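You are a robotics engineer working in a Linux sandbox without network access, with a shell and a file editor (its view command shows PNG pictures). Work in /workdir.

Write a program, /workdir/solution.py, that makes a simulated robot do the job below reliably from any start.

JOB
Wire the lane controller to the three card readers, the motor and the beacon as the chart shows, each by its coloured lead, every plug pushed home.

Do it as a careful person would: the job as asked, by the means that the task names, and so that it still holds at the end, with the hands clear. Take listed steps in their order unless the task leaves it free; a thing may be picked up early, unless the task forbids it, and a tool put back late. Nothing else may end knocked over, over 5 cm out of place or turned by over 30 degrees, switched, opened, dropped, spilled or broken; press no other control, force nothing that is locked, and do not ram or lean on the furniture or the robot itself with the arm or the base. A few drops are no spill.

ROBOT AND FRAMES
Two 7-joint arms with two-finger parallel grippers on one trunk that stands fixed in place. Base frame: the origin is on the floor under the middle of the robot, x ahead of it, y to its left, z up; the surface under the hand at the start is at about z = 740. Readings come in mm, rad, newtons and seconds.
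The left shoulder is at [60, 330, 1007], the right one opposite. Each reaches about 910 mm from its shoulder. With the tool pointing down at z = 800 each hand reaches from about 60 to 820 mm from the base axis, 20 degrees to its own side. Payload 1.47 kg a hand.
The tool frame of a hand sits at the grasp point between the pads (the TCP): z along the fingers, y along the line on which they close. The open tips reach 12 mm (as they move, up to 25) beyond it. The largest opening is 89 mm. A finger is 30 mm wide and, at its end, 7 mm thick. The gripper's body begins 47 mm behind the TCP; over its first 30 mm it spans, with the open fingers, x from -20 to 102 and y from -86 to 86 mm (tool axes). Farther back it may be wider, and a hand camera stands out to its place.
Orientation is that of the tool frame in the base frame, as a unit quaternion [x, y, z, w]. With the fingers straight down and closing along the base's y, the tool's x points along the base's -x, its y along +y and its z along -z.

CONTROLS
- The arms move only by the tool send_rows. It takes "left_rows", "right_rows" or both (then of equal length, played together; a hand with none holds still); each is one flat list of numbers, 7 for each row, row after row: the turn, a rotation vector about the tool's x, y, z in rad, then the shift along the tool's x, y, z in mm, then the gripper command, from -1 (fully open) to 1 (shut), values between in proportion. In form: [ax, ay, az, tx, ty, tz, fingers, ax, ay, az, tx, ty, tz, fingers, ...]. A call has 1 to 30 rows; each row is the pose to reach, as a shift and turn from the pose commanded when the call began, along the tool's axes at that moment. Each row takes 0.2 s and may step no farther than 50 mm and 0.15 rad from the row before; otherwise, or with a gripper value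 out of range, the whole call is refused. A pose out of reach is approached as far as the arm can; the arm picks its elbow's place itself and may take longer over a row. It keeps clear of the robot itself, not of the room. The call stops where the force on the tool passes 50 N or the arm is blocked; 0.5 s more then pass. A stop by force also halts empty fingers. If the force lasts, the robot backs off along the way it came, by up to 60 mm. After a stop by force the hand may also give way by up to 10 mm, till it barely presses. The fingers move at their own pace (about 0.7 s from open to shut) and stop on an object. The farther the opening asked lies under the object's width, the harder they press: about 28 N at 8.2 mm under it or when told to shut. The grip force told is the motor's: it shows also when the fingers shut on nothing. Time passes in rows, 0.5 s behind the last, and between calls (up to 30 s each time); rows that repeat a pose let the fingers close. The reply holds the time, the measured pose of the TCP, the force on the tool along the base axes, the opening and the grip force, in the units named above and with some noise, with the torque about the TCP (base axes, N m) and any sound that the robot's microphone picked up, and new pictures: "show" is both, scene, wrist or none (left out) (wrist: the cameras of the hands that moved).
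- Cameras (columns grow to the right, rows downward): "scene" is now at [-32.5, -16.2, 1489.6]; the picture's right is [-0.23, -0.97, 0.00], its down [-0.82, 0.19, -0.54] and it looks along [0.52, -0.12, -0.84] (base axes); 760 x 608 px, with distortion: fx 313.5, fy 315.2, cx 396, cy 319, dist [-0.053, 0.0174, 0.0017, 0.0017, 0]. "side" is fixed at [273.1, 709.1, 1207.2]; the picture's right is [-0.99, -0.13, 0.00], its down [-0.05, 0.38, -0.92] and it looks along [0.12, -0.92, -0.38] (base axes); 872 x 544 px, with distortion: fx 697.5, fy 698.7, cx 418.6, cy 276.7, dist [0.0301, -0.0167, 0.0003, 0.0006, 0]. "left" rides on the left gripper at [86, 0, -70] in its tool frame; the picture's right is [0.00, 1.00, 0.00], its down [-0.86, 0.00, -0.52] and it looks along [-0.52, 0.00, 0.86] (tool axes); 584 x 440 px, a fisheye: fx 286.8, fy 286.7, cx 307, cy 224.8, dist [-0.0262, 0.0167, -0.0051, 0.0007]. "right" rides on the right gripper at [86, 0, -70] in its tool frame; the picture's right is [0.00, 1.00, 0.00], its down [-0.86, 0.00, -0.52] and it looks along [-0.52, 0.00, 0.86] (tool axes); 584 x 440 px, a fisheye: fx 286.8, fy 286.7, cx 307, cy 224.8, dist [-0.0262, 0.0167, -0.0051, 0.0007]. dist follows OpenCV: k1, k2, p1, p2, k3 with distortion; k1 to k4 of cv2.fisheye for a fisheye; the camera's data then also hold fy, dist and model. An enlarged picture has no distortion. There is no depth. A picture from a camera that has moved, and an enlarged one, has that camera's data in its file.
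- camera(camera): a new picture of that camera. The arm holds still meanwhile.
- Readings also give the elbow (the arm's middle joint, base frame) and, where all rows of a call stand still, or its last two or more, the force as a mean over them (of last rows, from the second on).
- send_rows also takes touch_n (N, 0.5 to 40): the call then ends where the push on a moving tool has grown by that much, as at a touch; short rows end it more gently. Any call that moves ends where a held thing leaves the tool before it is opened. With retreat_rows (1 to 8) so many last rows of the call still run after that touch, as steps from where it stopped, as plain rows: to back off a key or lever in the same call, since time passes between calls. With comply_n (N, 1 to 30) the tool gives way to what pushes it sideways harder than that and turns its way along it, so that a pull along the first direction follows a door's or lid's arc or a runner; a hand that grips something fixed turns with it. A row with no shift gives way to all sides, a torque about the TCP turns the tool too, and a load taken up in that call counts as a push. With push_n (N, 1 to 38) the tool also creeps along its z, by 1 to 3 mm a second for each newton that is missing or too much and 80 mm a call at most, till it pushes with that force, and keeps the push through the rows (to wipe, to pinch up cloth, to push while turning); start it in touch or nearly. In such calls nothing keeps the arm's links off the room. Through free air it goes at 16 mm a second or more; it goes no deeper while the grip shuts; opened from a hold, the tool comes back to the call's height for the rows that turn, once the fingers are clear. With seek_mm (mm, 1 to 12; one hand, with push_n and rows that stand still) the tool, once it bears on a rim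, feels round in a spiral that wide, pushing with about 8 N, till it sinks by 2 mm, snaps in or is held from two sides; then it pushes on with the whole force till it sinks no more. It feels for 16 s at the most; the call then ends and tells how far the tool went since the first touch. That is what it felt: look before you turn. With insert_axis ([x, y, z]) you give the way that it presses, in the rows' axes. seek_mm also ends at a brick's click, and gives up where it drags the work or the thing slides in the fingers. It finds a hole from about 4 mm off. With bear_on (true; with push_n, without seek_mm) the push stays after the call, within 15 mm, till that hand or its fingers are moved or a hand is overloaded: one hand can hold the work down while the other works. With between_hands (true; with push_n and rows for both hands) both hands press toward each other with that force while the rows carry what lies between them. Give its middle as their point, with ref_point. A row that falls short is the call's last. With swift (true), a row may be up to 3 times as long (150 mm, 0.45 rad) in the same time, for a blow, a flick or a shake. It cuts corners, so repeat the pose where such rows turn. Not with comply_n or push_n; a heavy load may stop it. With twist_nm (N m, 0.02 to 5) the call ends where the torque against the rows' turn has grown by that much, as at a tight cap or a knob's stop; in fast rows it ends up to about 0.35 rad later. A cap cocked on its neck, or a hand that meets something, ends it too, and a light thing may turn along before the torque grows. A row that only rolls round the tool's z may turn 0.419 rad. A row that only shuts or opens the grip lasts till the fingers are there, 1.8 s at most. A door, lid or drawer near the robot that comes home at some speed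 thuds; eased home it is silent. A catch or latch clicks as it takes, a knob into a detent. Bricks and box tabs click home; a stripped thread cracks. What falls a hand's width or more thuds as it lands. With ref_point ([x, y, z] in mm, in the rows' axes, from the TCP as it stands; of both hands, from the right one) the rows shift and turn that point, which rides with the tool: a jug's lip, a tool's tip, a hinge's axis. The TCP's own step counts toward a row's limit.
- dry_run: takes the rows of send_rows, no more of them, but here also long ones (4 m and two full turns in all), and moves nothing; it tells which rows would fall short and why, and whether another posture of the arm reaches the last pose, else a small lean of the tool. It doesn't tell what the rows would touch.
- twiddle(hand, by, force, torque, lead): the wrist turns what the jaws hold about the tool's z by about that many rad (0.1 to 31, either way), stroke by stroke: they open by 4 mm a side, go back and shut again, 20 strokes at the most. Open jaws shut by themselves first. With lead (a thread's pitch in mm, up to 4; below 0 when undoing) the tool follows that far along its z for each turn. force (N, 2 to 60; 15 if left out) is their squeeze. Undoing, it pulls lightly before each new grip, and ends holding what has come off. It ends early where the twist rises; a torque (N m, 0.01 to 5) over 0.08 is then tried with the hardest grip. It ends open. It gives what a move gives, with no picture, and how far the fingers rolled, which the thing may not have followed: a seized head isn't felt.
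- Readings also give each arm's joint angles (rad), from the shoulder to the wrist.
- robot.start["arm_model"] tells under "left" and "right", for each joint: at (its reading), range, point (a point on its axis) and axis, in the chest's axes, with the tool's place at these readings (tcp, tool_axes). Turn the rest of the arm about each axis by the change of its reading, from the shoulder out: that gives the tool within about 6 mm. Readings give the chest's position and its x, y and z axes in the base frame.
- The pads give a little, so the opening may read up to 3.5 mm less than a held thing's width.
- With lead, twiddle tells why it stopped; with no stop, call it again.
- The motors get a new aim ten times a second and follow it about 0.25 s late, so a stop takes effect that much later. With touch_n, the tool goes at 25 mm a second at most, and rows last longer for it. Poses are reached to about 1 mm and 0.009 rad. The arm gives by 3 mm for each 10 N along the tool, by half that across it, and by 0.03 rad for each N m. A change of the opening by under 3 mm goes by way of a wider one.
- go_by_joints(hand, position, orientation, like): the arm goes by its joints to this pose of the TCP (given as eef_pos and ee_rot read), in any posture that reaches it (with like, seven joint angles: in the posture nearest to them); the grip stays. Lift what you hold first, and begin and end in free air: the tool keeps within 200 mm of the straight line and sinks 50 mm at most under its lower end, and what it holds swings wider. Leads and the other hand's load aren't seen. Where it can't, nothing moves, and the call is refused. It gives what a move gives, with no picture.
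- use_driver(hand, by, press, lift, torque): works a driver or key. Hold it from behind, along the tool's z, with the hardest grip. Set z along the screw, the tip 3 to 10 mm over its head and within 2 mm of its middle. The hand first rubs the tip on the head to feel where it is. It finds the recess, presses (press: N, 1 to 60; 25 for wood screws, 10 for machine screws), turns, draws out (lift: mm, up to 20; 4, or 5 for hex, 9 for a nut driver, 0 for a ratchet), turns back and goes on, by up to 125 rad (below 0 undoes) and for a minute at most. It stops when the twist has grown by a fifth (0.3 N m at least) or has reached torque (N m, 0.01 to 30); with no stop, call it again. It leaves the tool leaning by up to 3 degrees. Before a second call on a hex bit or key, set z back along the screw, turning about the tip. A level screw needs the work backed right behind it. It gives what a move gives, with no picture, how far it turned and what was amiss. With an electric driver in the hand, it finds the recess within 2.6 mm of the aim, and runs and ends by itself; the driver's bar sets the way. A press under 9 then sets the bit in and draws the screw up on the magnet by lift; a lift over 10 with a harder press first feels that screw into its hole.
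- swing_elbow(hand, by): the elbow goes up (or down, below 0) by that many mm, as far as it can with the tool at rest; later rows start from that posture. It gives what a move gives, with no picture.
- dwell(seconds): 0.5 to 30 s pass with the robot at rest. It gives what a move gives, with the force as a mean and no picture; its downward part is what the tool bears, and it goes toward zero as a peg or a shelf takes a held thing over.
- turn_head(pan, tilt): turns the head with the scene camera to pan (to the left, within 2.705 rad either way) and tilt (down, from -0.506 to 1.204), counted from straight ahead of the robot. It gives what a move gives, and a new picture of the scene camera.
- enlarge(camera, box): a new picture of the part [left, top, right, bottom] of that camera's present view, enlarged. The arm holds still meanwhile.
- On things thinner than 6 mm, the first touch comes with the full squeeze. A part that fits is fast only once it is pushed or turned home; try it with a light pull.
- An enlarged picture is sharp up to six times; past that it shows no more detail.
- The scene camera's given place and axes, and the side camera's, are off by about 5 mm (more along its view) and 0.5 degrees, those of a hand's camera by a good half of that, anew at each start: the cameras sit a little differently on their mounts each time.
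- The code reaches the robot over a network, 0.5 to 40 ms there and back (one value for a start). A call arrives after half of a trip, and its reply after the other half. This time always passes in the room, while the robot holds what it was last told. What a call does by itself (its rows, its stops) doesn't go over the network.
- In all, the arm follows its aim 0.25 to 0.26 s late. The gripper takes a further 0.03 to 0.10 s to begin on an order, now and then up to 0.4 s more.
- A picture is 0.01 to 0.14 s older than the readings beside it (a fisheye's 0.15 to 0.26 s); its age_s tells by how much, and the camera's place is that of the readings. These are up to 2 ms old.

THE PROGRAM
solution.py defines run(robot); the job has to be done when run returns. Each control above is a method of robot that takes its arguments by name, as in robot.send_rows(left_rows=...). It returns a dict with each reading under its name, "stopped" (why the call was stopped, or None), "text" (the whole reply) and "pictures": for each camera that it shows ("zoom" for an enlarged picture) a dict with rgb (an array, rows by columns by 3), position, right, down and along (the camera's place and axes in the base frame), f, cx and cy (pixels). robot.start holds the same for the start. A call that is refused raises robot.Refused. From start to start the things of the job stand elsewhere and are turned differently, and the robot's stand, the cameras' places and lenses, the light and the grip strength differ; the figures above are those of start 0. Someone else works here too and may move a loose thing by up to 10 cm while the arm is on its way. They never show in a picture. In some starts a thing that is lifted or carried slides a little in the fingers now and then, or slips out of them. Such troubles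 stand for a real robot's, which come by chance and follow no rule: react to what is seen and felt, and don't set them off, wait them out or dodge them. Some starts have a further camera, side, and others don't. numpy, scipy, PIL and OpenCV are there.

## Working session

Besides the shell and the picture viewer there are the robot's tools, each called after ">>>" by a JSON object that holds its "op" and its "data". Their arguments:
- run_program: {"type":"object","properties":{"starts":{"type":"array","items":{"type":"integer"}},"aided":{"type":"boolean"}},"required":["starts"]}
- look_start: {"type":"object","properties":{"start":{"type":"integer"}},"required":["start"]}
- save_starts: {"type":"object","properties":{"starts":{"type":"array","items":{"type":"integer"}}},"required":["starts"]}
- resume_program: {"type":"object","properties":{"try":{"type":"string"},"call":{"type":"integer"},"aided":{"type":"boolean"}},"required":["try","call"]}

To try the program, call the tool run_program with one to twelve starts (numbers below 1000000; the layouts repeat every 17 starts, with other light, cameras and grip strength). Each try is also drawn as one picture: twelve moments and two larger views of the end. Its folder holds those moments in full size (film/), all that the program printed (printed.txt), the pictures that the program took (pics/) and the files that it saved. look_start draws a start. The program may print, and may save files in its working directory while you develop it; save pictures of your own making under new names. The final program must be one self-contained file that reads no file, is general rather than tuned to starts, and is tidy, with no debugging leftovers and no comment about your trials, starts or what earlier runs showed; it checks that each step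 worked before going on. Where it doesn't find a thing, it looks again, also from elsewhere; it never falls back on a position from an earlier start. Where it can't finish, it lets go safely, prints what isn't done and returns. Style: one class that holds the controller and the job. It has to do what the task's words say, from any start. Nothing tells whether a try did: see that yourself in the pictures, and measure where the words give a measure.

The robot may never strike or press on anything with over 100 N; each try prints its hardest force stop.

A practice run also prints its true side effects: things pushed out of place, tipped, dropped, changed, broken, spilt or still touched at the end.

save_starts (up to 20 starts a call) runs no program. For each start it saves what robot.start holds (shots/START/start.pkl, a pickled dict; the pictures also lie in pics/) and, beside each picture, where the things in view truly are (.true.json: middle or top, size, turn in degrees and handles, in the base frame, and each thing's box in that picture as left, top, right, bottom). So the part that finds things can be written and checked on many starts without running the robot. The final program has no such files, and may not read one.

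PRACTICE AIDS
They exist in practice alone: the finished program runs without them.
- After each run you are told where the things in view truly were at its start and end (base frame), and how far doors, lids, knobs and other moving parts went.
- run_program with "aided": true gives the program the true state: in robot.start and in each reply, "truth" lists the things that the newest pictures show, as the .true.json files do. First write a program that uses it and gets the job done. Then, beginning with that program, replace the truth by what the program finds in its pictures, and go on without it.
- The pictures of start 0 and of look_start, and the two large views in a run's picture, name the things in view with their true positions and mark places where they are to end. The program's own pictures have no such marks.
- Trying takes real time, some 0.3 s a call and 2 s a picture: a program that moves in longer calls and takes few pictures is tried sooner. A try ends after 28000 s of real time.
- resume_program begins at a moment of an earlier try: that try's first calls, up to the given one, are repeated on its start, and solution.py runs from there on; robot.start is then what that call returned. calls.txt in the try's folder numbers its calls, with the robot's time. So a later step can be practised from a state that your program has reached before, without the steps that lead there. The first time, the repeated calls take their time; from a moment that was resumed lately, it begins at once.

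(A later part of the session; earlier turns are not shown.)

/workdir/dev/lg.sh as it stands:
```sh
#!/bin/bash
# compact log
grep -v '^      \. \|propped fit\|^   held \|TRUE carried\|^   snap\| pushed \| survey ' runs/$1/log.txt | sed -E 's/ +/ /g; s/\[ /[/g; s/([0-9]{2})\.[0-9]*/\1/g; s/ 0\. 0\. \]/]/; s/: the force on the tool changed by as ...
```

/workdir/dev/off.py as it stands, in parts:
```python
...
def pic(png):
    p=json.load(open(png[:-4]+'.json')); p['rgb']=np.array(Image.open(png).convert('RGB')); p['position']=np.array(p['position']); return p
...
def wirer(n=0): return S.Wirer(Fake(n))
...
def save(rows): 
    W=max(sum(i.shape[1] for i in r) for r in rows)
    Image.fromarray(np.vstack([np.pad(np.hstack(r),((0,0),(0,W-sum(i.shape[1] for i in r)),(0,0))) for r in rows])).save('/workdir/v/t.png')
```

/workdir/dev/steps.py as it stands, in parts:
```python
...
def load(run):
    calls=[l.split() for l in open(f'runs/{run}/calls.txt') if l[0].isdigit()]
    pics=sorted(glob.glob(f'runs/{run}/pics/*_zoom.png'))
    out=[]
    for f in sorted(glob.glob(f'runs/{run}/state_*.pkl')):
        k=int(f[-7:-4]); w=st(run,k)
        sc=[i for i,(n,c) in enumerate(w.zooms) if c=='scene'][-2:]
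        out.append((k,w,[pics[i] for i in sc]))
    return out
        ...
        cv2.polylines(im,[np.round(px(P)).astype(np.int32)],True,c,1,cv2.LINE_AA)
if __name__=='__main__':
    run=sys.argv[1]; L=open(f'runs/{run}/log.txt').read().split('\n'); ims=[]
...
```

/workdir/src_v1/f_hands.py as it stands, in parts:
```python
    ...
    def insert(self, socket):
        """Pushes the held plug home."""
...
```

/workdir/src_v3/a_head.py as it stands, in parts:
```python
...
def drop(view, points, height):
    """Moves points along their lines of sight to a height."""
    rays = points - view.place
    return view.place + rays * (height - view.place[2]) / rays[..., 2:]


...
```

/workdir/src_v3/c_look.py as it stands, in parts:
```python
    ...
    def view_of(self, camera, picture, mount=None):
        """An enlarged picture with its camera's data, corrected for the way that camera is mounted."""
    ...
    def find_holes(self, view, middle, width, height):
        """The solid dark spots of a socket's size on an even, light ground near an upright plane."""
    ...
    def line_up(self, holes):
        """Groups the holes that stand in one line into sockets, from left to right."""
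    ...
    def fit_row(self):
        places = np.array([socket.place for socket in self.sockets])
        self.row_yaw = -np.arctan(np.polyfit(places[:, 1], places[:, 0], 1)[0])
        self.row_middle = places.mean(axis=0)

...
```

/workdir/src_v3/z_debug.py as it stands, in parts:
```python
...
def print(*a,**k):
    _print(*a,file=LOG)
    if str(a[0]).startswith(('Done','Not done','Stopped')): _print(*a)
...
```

View /workdir/v/t.png

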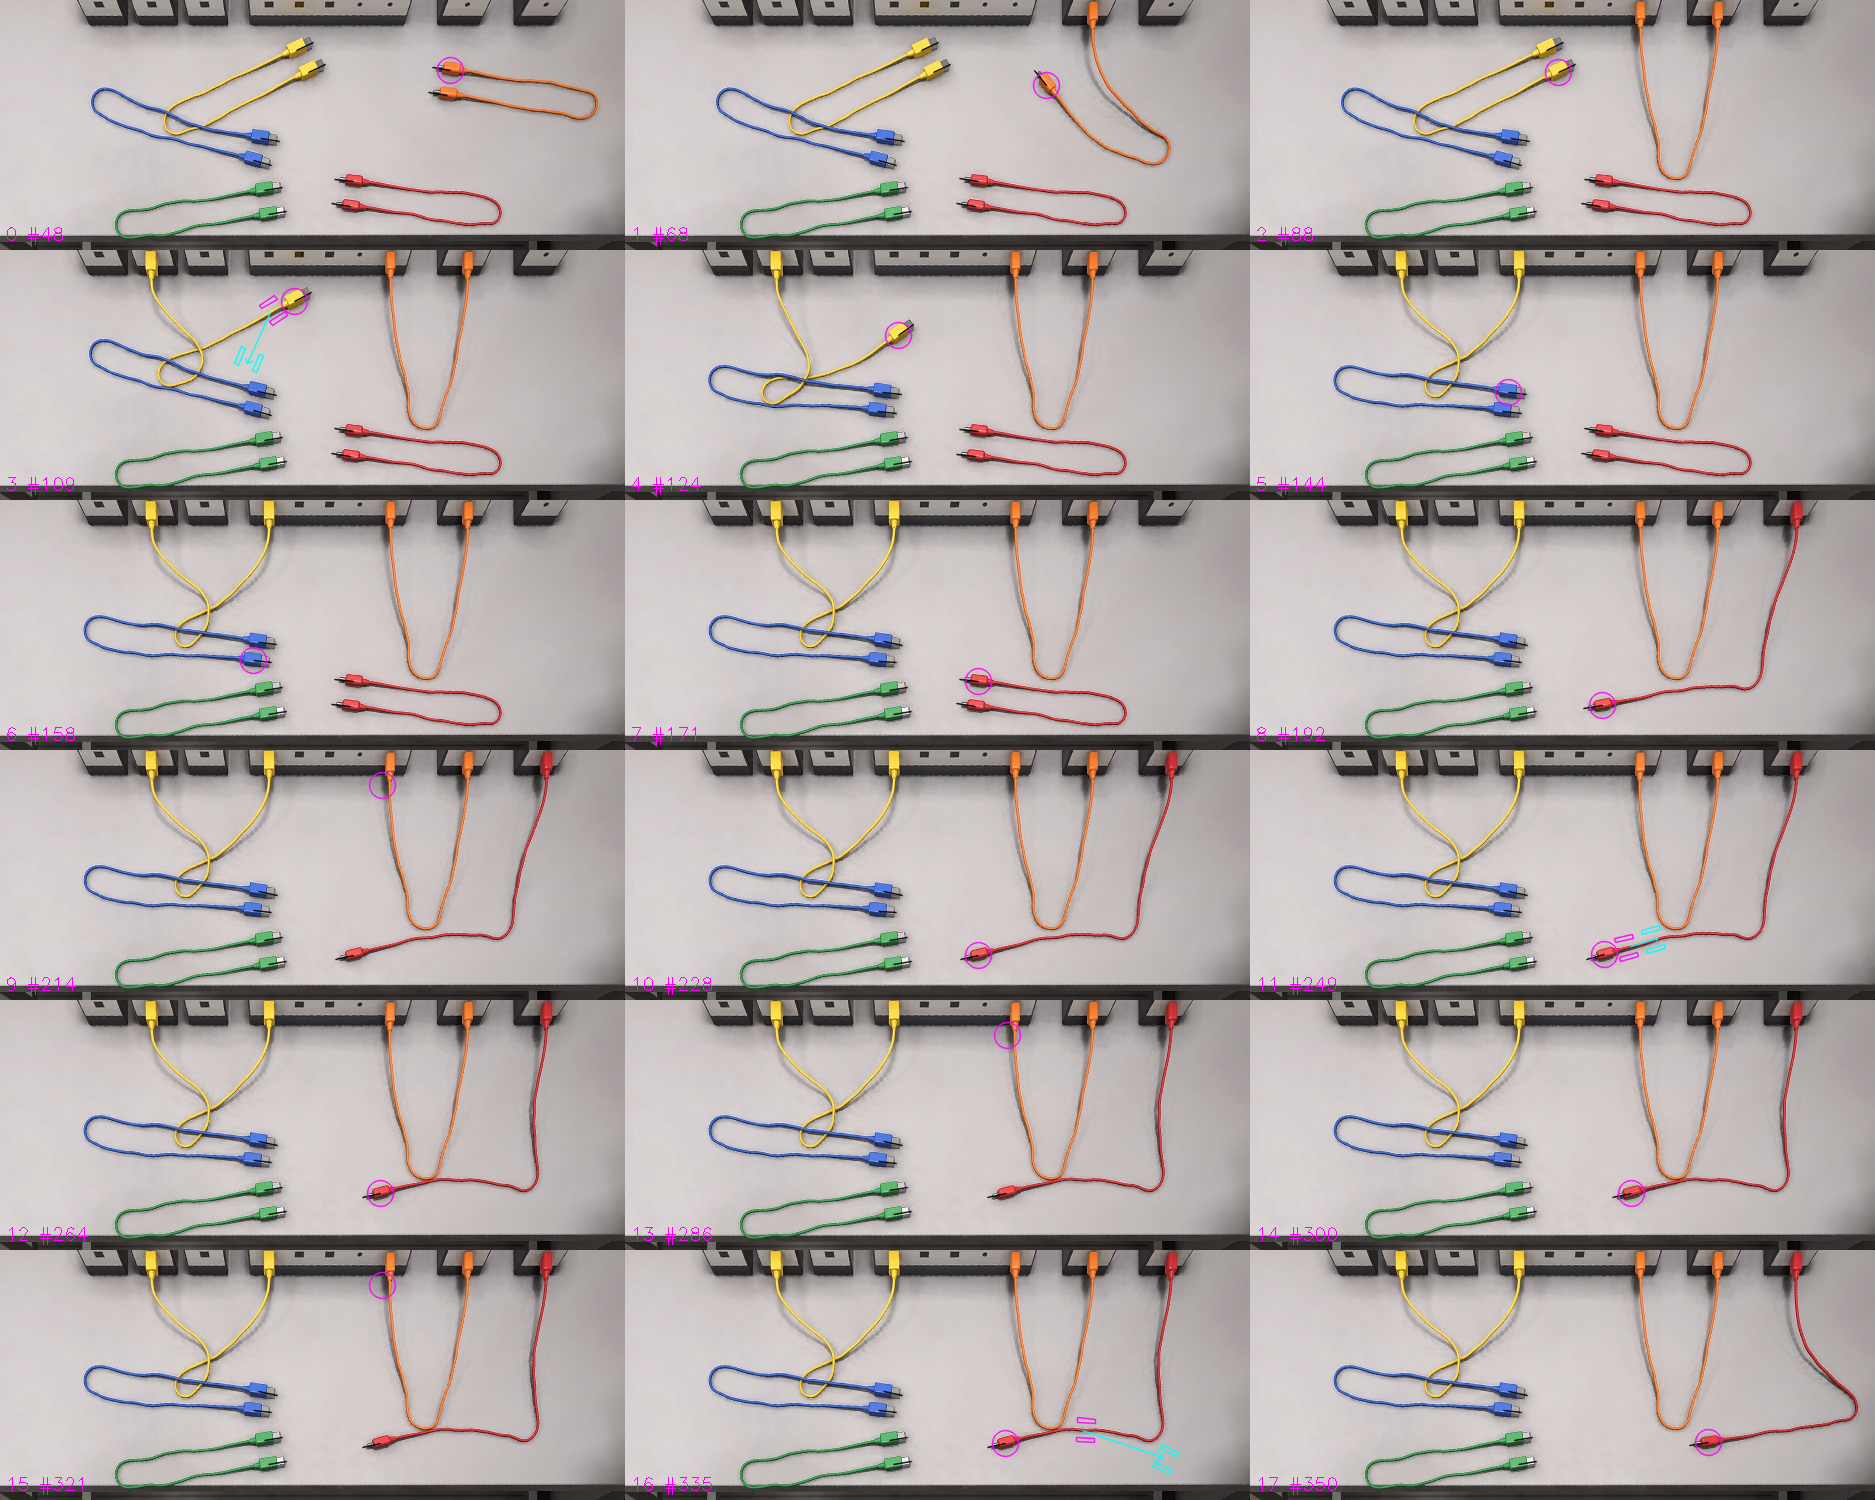

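```bash
cd /workdir && cat dev/off.py; python3 - <<'EOF'
import sys; sys.path.insert(0,'dev')
from steps import *
k,w,pp=load('018_start22')[0]
for s in w.sockets: print(s.kind,s.place)
print(w.mounts)
print(w.zooms)
for c,p in w.wiring.items(): print(c,[s.place[1].round() for s in p])
EOF
head -60 runs/018_start22/calls.txt | cut -c1-150
```

```text
import sys,json,pickle,glob,numpy as np,cv2
sys.path.insert(0,'/workdir')
from PIL import Image
import solution as S
np.set_printoptions(precision=2,suppress=True,linewidth=200)
def pic(png):
    p=json.load(open(png[:-4]+'.json')); p['rgb']=np.array(Image.open(png).convert('RGB')); p['position']=np.array(p['position']); return p
class Fake:
    def __init__(s,n): s.start=pickle.load(open(f'/workdir/shots/{n if n<37 else n%17}/start.pkl','rb'))
def wirer(n=0): return S.Wirer(Fake(n))
def state(run):
    w=S.Wirer.__new__(S.Wirer); w.__dict__=pickle.load(open(run+'/state.pkl','rb')); return w
def truth(n):
    T=json.load(open(f'/workdir/shots/{n%17}/pics/000_scene.true.json'))['things']
    o=[]
    for t in T:
        if 'plug' in t['name']:
            y=np.radians(t['yaw']+90); o.append((t['name'].split()[0],np.array(t['centre'])-1.5*S.heading(y),y))
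    return o
def st(run,k=None):
    f=sorted(glob.glob(f'/workdir/runs/{run}/state_*.pkl'))[0] if k is None else f'/workdir/runs/{run}/state_{k:03d}.pkl'
    w=S.Wirer.__new__(S.Wirer); w.__dict__=pickle.load(open(f,'rb')); w.parts={k:S.plug_parts(k) for k in S.PLUGS}; w.run_=run; return w
def vw(w,cam,k): return w.view_of(cam,pic(f'/workdir/runs/{w.run_}/pics/{k:03d}_zoom.png'))
def overlay(w,v,kind,pose,size=420,span=34,mask=None):
    c=S.project(v,pose[:3]); r=span*v.f/((pose[:3]-v.place)@v.axes[:,2]); s=size/2/r
    M=np.array([[s,0,size/2-s*c[0]],[0,s,size/2-s*c[1]]])
    src=v.rgb if mask is None else np.dstack([(S.colours(v.rgb)[mask]*200).astype(np.uint8)]*3)
    im=cv2.warpAffine(src,M,(size,size),flags=cv2.INTER_CUBIC)
    for part in w.parts[kind]:
        P=S.project(v,pose[:3]+part@S.plug_axes(pose).T)@M[:,:2].T+M[:,2]
        cv2.polylines(im,[cv2.convexHull((P*16).astype(np.int32))],True,(255,0,255),1,cv2.LINE_AA,4)
    return im
def save(rows): 
    W=max(sum(i.shape[1] for i in r) for r in rows)
    Image.fromarray(np.vstack([np.pad(np.hstack(r),((0,0),(0,W-sum(i.shape[1] for i in r)),(0,0))) for r in rows])).save('/workdir/v/t.png')
flat [614.85 280.56 779.67]
flat [614.61 200.36 779.8 ]
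flat [614.75 120.11 780.07]
flat [614.89  21.88 780.32]
flat [614.79 -24.03 780.37]
flat [614.59 -69.92 780.34]
round [ 614.52 -157.79  780.62]
round [ 614.51 -162.06  780.61]
round [ 614.44 -279.9   780.31]
round [ 614.54 -399.75  779.96]
{'scene': array([-1.93, -2.42, -0.4 ,  0.01, -0.02, -0.01]), 'left': array([ 3.49,  0.42,  0.84,  0.  , -0.01, -0.01]), 'right': array([-0.23, -2.62,  0.5 ,  0.  , -0.  ,  0.  ])}
[(4, 'scene'), (5, 'scene'), (6, 'scene'), (10, 'left'), (14, 'left'), (18, 'left'), (22, 'left'), (27, 'right'), (31, 'right'), (35, 'right'), (39, 'right'), (43, 'right'), (46, 'scene'), (47, 'scene'), (48, 'scene')]
yellow [np.float64(22.0), np.float64(200.0)]
green [np.float64(-24.0), np.float64(120.0)]
blue [np.float64(-70.0), np.float64(281.0)]
red [np.float64(-162.0), np.float64(-400.0)]
orange [np.float64(-158.0), np.float64(-280.0)]
1 3.9 s go_by_joints
2 6.8 s go_by_joints
3 7.9 s turn_head
4 7.9 s enlarge
5 8.3 s enlarge
6 8.7 s enlarge
7 10.2 s turn_head
8 13.4 s go_by_joints
9 14.9 s send_rows
10 14.9 s enlarge
11 15.9 s send_rows
12 19.4 s go_by_joints
13 20.9 s send_rows
14 20.9 s enlarge
15 22.1 s send_rows
16 25.9 s go_by_joints
17 27.6 s send_rows
18 27.6 s enlarge
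19 28.8 s send_rows
20 31.7 s go_by_joints
21 33.4 s send_rows
22 33.4 s enlarge
23 34.6 s send_rows
24 37.6 s go_by_joints
25 40.6 s go_by_joints
26 42.1 s send_rows
27 42.1 s enlarge
28 43.1 s send_rows
29 47.6 s go_by_joints
30 49.4 s send_rows
31 49.4 s enlarge
32 50.5 s send_rows
33 52.3 s go_by_joints
34 53.8 s send_rows
35 53.9 s enlarge
36 55.2 s send_rows
37 59.1 s go_by_joints
38 60.8 s send_rows
39 60.8 s enlarge
40 62.0 s send_rows
41 64.0 s go_by_joints
42 65.7 s send_rows
43 65.7 s enlarge
44 67.0 s send_rows
45 70.1 s go_by_joints
46 72.2 s enlarge
47 74.3 s enlarge
48 74.3 s enlarge
49 84.3 s go_by_joints
50 86.0 s send_rows
51 86.0 s enlarge
52 88.4 s send_rows
53 88.4 s enlarge
54 90.3 s send_rows
55 92.4 s send_rows
56 93.5 s send_rows
57 95.2 s send_rows
58 102.7 s send_rows
59 102.7 s enlarge
60 105.7 s send_rows
```

```bash
cd /workdir && cat > dev/t_sock.py <<'EOF'
import sys; sys.path.insert(0,'dev')
from steps import *
def replay(run,verbose=True):
    k,w0,pp=load(run)[0]
    w=wirer(int(run.split('start')[1]))
    pics=sorted(glob.glob(f'runs/{run}/pics/*_zoom.png'))
    Z=[(c,pic(p)) for (n,c),p in zip(w0.zooms,pics)]
    return w,w0,Z
if __name__=='__main__':
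    run=sys.argv[1]; w,w0,Z=replay(run)
    holes=[]
    for (c,p),side in zip(Z[:3],(350,-70,-490)):
        holes+=w.find_holes(w.view_of(c,p),np.array([650,side,780.]),650,440)
    w.sockets=w.line_up(holes); w.fit_row()
    for s in w.sockets: print(s.kind,s.place,len(s.sightings))
    ims=[]
    for c,p in Z[3:]:
        if c=='scene': break
        v=w.view_of(c,p); mid=S.drop(v,v.place+v.axes[:,2]*100,780); mid[0]=w.row_middle[0]
        H=w.find_holes(v,mid,420,120)
        print(c,[(h.kind[0],*np.round(h.place[1:],0).tolist()) for h in sorted(H,key=lambda h:-h.place[1])])
        ims.append(cv2.resize(v.rgb,(600,int(600*v.rgb.shape[0]/v.rgb.shape[1]))))
    hmax=max(i.shape[0] for i in ims); ims=[np.pad(i,((0,hmax-i.shape[0]),(0,0),(0,0))) for i in ims]
    save([ims[i:i+3] for i in range(0,len(ims),3)])
EOF
rm -f v/t.png; python3 dev/t_sock.py 018_start22
```

```text
flat [603.05 259.96 780.  ] 1
flat [602.44 180.87 780.  ] 1
flat [601.92 101.81 780.  ] 1
flat [601.24   4.71 780.  ] 1
flat [600.93 -40.97 780.  ] 1
flat [600.53 -86.51 780.  ] 1
round [ 600.17 -132.21  780.  ] 1
round [ 599.8  -177.94  780.  ] 1
round [ 598.96 -295.2   780.  ] 2
round [ 598.02 -414.8   780.  ] 1
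left [('f', 268.0, 798.0), ('f', 196.0, 798.0), ('f', 124.0, 799.0), ('f', 38.0, 800.0)]
left [('f', 105.0, 807.0), ('f', 23.0, 808.0), ('f', -14.0, 808.0), ('f', -52.0, 809.0), ('r', -89.0, 809.0), ('r', -126.0, 809.0)]
left [('f', 19.0, 794.0), ('f', -23.0, 794.0), ('f', -65.0, 794.0), ('r', -72.0, 835.0), ('r', -106.0, 794.0), ('r', -132.0, 836.0), ('r', -147.0, 795.0)]
left [('f', 10.0, 801.0), ('f', -30.0, 801.0), ('f', -69.0, 802.0), ('r', -109.0, 802.0), ('r', -147.0, 803.0)]
right [('r', -168.0, 795.0), ('r', -277.0, 796.0), ('r', -387.0, 796.0)]
right [('r', -175.0, 789.0), ('r', -287.0, 790.0), ('r', -399.0, 790.0)]
right [('f', -1.0, 800.0), ('f', -42.0, 800.0), ('f', -83.0, 801.0), ('r', -123.0, 801.0), ('r', -163.0, 802.0)]
right [('f', 14.0, 789.0), ('r', -1.0, 832.0), ('f', -29.0, 790.0), ('r', -63.0, 833.0), ('r', -71.0, 833.0), ('f', -72.0, 790.0), ('r', -86.0, 833.0), ('r', -115.0, 790.0), ('r', -125.0, 833.0), ('r', -133.0, 833.0), ('r', -158.0, 790.0)]
right [('f', 15.0, 797.0), ('f', -26.0, 798.0), ('f', -67.0, 798.0), ('r', -108.0, 799.0), ('r', -148.0, 799.0)]
```

View /workdir/v/t.png

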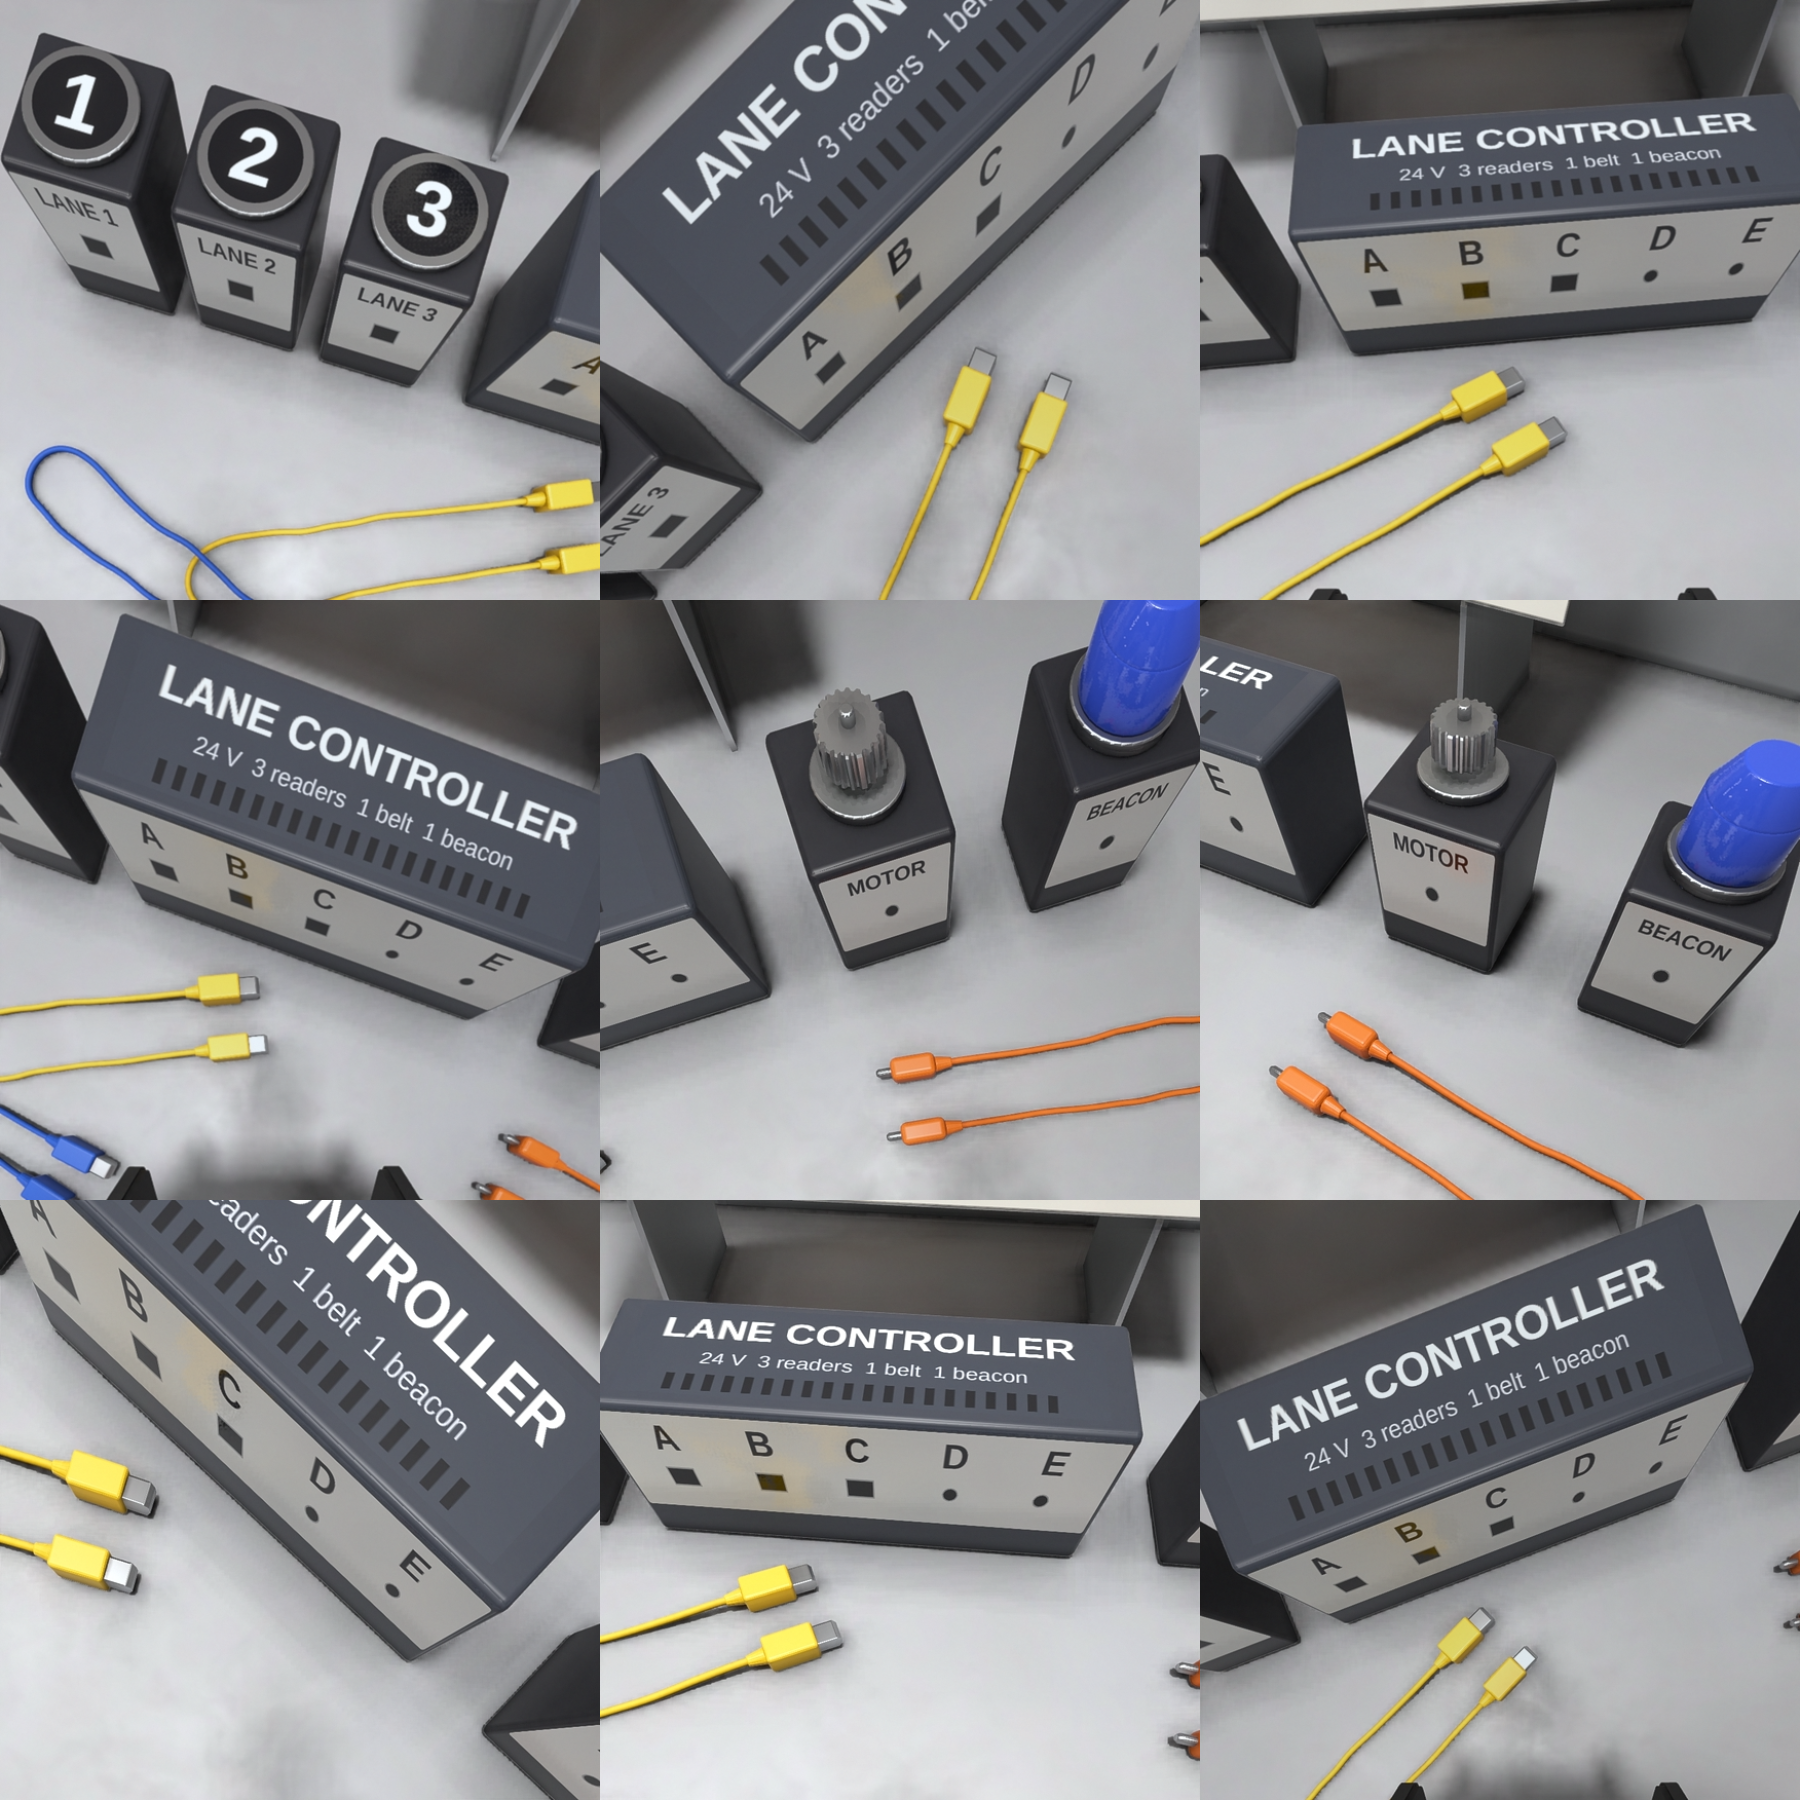

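```bash
cd /workdir && dev/lg.sh 018_start18 | grep -v 'lowered\|took' | cut -c1-150; grep -A3 -B3 '^#15[12] \|^#16[56] ' runs/018_start22/moves.txt | cut -c1-220; grep REFUSED runs/018_start19/log.txt
```

```text
#52 WIRE orange [650 -188 747 72] fit 0.87 fl -> 8 right 0.1
 #57 inspected orange [651 -188 747 73] fit 0.82 fl
 !#59 send_rows stopped in row 6 (right hand): the force on the tool changed by as much as was asked; the commanded pose now lies on the row's line, a
Setback: the right hand met something.
#65 WIRE red [630 -76 747 73] fit 0.90 -> 9 right 0.26
 #70 inspected red [631 -76 747 74] fit 0.88
#86 WIRE red [583 -110 747 62] fit 0.96 -> 6 right 0.26
 #91 inspected red [583 -110 747 63] fit 0.92
#106 TOW orange [673 -201 747 63] fit 0.87 fl right at [602 -391 743 248 ] grip [601 -395 768 248 14 0. ] to [616 -501 768 -100 14 0. ] laid [650 -295
#121 WIRE orange [646 -292 747 78] fit 0.89 fl -> 8 right 0.1
 #126 inspected orange [647 -292 747 79] fit 0.91
Setback: the right hand met something.
#135 WIRE orange [618 -288 747 77] fit 0.88 fl -> 8 right 0.1
 #140 inspected orange [619 -287 747 78] fit 0.90
 !#142 send_rows stopped in row 8 (right hand): the force on the tool changed by as much as was asked; the commanded pose now lies on the row's line, 
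Setback: the right hand met something.
#148 WIRE blue [558 84 747 252] fit 0.93 -> 0 left 0.26
 #153 inspected blue [557 83 747 251] fit 0.92
#169 WIRE blue [520 98 747 252] fit 0.93 fl -> 5 right 0.1
 #174 inspected blue [520 98 747 252] fit 0.92 fl
#191 WIRE yellow [643 77 747 267] fit 0.85 fl -> 1 left 0.1
 #196 inspected yellow [644 76 747 265] fit 0.86
Setback: the left hand met something.
#205 TOW yellow [673 80 747 268] fit 0.88 fl left at [669 320 743 521] grip [672 320 769 724 20 0. ] to [423 334 769 29 20 0. ] laid [609 170 747 316]
#221 WIRE yellow [610 180 747 320] fit 0.82 fl -> 1 left 0.1
 #226 inspected yellow [610 180 747 321] fit 0.92 fl
 !#228 send_rows stopped in row 8 (left hand) touch [] [([-0.6, 0.1, 1.2], 24)] []
#242 WIRE yellow [602 147 747 339] fit 0.91 -> 3 left 0.26
 #247 inspected yellow [603 146 747 339] fit 0.93
#262 WIRE orange [646 -292 747 78] fit 0.90 fl -> 8 right 0.1
 #267 inspected orange [647 -292 747 79] fit 0.90
Setback: the right hand met something.
#276 WIRE green [490 -115 747 236] fit 0.91 -> 2 left 0.26
 #281 inspected green [489 -115 747 236] fit 0.92
#297 WIRE green [461 -91 747 225] fit 0.89 -> 4 left 0.26
 #302 inspected green [461 -91 747 225] fit 0.91
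#318 WIRE orange [616 -287 747 78] fit 0.89 fl -> 8 right 0.1
 #323 inspected orange [617 -287 747 79] fit 0.91
 !#325 send_rows stopped in row 7 (right hand): the force on the tool changed by as much as was asked; the commanded pose now lies on the row's line, 
Setback: the right hand met something.
#331 TOW orange [646 -292 747 78] fit 0.90 fl right at [627 -409 743 272] grip [628 -415 768 272 14 0. ] to [430 -444 768 -143 14 0. ] laid [543 -390 
#347 WIRE orange [546 -357 747 26] fit 0.78 fl -> 7 right 0.1
 #352 inspected orange [548 -357 747 24] fit 0.76 fl
 !#354 send_rows stopped in row 5 (right hand): the force on the tool changed by as much as was asked; the commanded pose now lies on the row's line, 
Setback: the right hand met something.
#360 WIRE orange [536 -379 747 395] fit 0.77 fl -> 8 right 0.1
 #365 inspected orange [538 -380 747 391] fit 0.75 fl
 !#367 send_rows stopped in row 6 (right hand): the force on the tool changed by as much as was asked; the commanded pose now lies on the row's line, 
Setback: the right hand met something.
#373 WIRE orange [536 -378 747 396] fit 0.76 fl -> 8 right 0.1
 #378 inspected orange [538 -380 747 391] fit 0.78 fl
 !#380 send_rows stopped in row 6 (right hand): the force on the tool changed by as much as was asked; the commanded pose now lies on the row's line, 
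Setback: the right hand met something.
#386 WIRE orange [547 -358 747 28] fit 0.76 fl -> 8 right 0.1
 #391 inspected orange [548 -358 747 23] fit 0.74 fl
 !#393 send_rows stopped in row 5 (right hand): the force on the tool changed by as much as was asked; the commanded pose now lies on the row's line, 
Setback: the right hand met something.
#399 TOW orange [547 -358 747 28] fit 0.76 fl right at [446 -396 743 194] grip [451 -395 768 374 14 0. ] to [425 -267 768 -48 14 0. ] laid [502 -335 7
#414 WIRE orange [507 -334 747 316] fit 0.89 -> 7 right 0.26
 #419 inspected orange [507 -334 747 316] fit 0.91
#435 WIRE orange [520 -373 747 294] fit 0.88 -> 8 right 0.26
 #440 inspected orange [521 -373 747 294] fit 0.91
Done: every plug is home.
   goal [428.   47.  831.3 261.7   5.7   0. ] [428.   47.  790.1 261.7   5.7   0. ]
#150 t287.6 send_rows left 5 [427.7  48.1 789.8 -98.4   5.8   0. ] [0.456, 0.258, 0.171, 2.311, 0.093, 0.532, -1.175] w 24.3 0.1 F [-0.3, -0.3, -0.2] ["left joints allow a turn about the tool's z of: [2.618, -4.887]"]
   goal [428.   47.  769.1 261.7   5.7   0. ]
#151 t289.7 send_rows left 8 [428.7  46.9 771.3 -98.4   5.8  -0.1] [0.457, 0.311, 0.169, 2.307, 0.086, 0.485, -1.173] w 24.3 0.4 F [0.6, -0.6, 2.4] ["left joints allow a turn about the tool's z of: [2.618, -4.887]"]
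   goal [428.   47.  768.1 261.7   5.7   0. ]
#152 t290.9 send_rows left 3 [429.   46.7 771.  -98.5   5.9  -0.1] [0.457, 0.312, 0.171, 2.306, 0.087, 0.485, -1.175] w 24.3 0.4 F [0.3, 1.5, 7.0] ["left joints allow a turn about the tool's z of: [2.618, -4.887]"]
   goal [429.   46.7 771.  -98.5   5.9  -0.1]
#153 t292.2 send_rows left 4 [429.1  46.4 771.  -98.5   5.9  -0.1] [0.457, 0.312, 0.171, 2.306, 0.087, 0.485, -1.175] w 24.3 0.2 F [-0.4, 0.3, 6.9] ["left joints allow a turn about the tool's z of: [2.618, -4.887]"]
   goal [429.7  50.  805.8 -98.5   5.9  -0.1]
--
   goal [398.1  55.8 835.1 263.4   5.7   0. ] [398.1  55.8 790.1 263.4   5.7   0. ]
#164 t308.7 send_rows left 5 [397.4  57.  789.8 -96.9   5.9  -0. ] [0.347, 0.185, 0.302, 2.426, 0.077, 0.489, -1.115] w 24.3 0.1 F [0.0, -0.3, 0.1] ["left joints allow a turn about the tool's z of: [2.793, -4.363]"]
   goal [398.1  55.8 769.1 263.4   5.7   0. ]
#165 t310.6 send_rows left 8 [398.1  57.1 771.3 -96.5   5.6   0.1] [0.36, 0.239, 0.288, 2.426, 0.042, 0.436, -1.084] w 24.3 0.0 F [0.5, -0.1, 1.5] ["left joints allow a turn about the tool's z of: [2.793, -4.887]", "stop
   goal [398.1  57.1 771.3 -96.5   5.6   0.1]
#166 t311.9 send_rows left 4 [398.1  57.2 771.3 -96.5   5.6  -0.1] [0.36, 0.239, 0.288, 2.426, 0.042, 0.438, -1.084] w 24.3 0.0 F [0.0, 0.4, 0.9] ["left joints allow a turn about the tool's z of: [2.793, -4.887]"]
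   goal [398.5  60.6 806.1 -96.5   5.6  -0.1]
#167 t313.1 send_rows left 3 [399.1  60.3 805.6 -96.4   5.6  -0.1] [0.337, 0.141, 0.307, 2.421, 0.084, 0.539, -1.114] w 24.3 0.1 F [-0.5, -0.1, 0.0] ["left joints allow a turn about the tool's z of: [2.793, -4.189]"]
   goal [399.1  60.3 835.6 -96.4   5.6  -0.1] [375.6  79.  905.  -96.4   5.6  -0.1]
   #20 go_by_joints REFUSED it found no way there; nothing moved
   #22 go_by_joints REFUSED it found no way there; nothing moved
   #26 go_by_joints REFUSED it found no way there; nothing moved
```

```bash
cd /workdir && rm -f v/t.png; python3 dev/steps.py 018_start18 0 21
```

```text
(no output)
```

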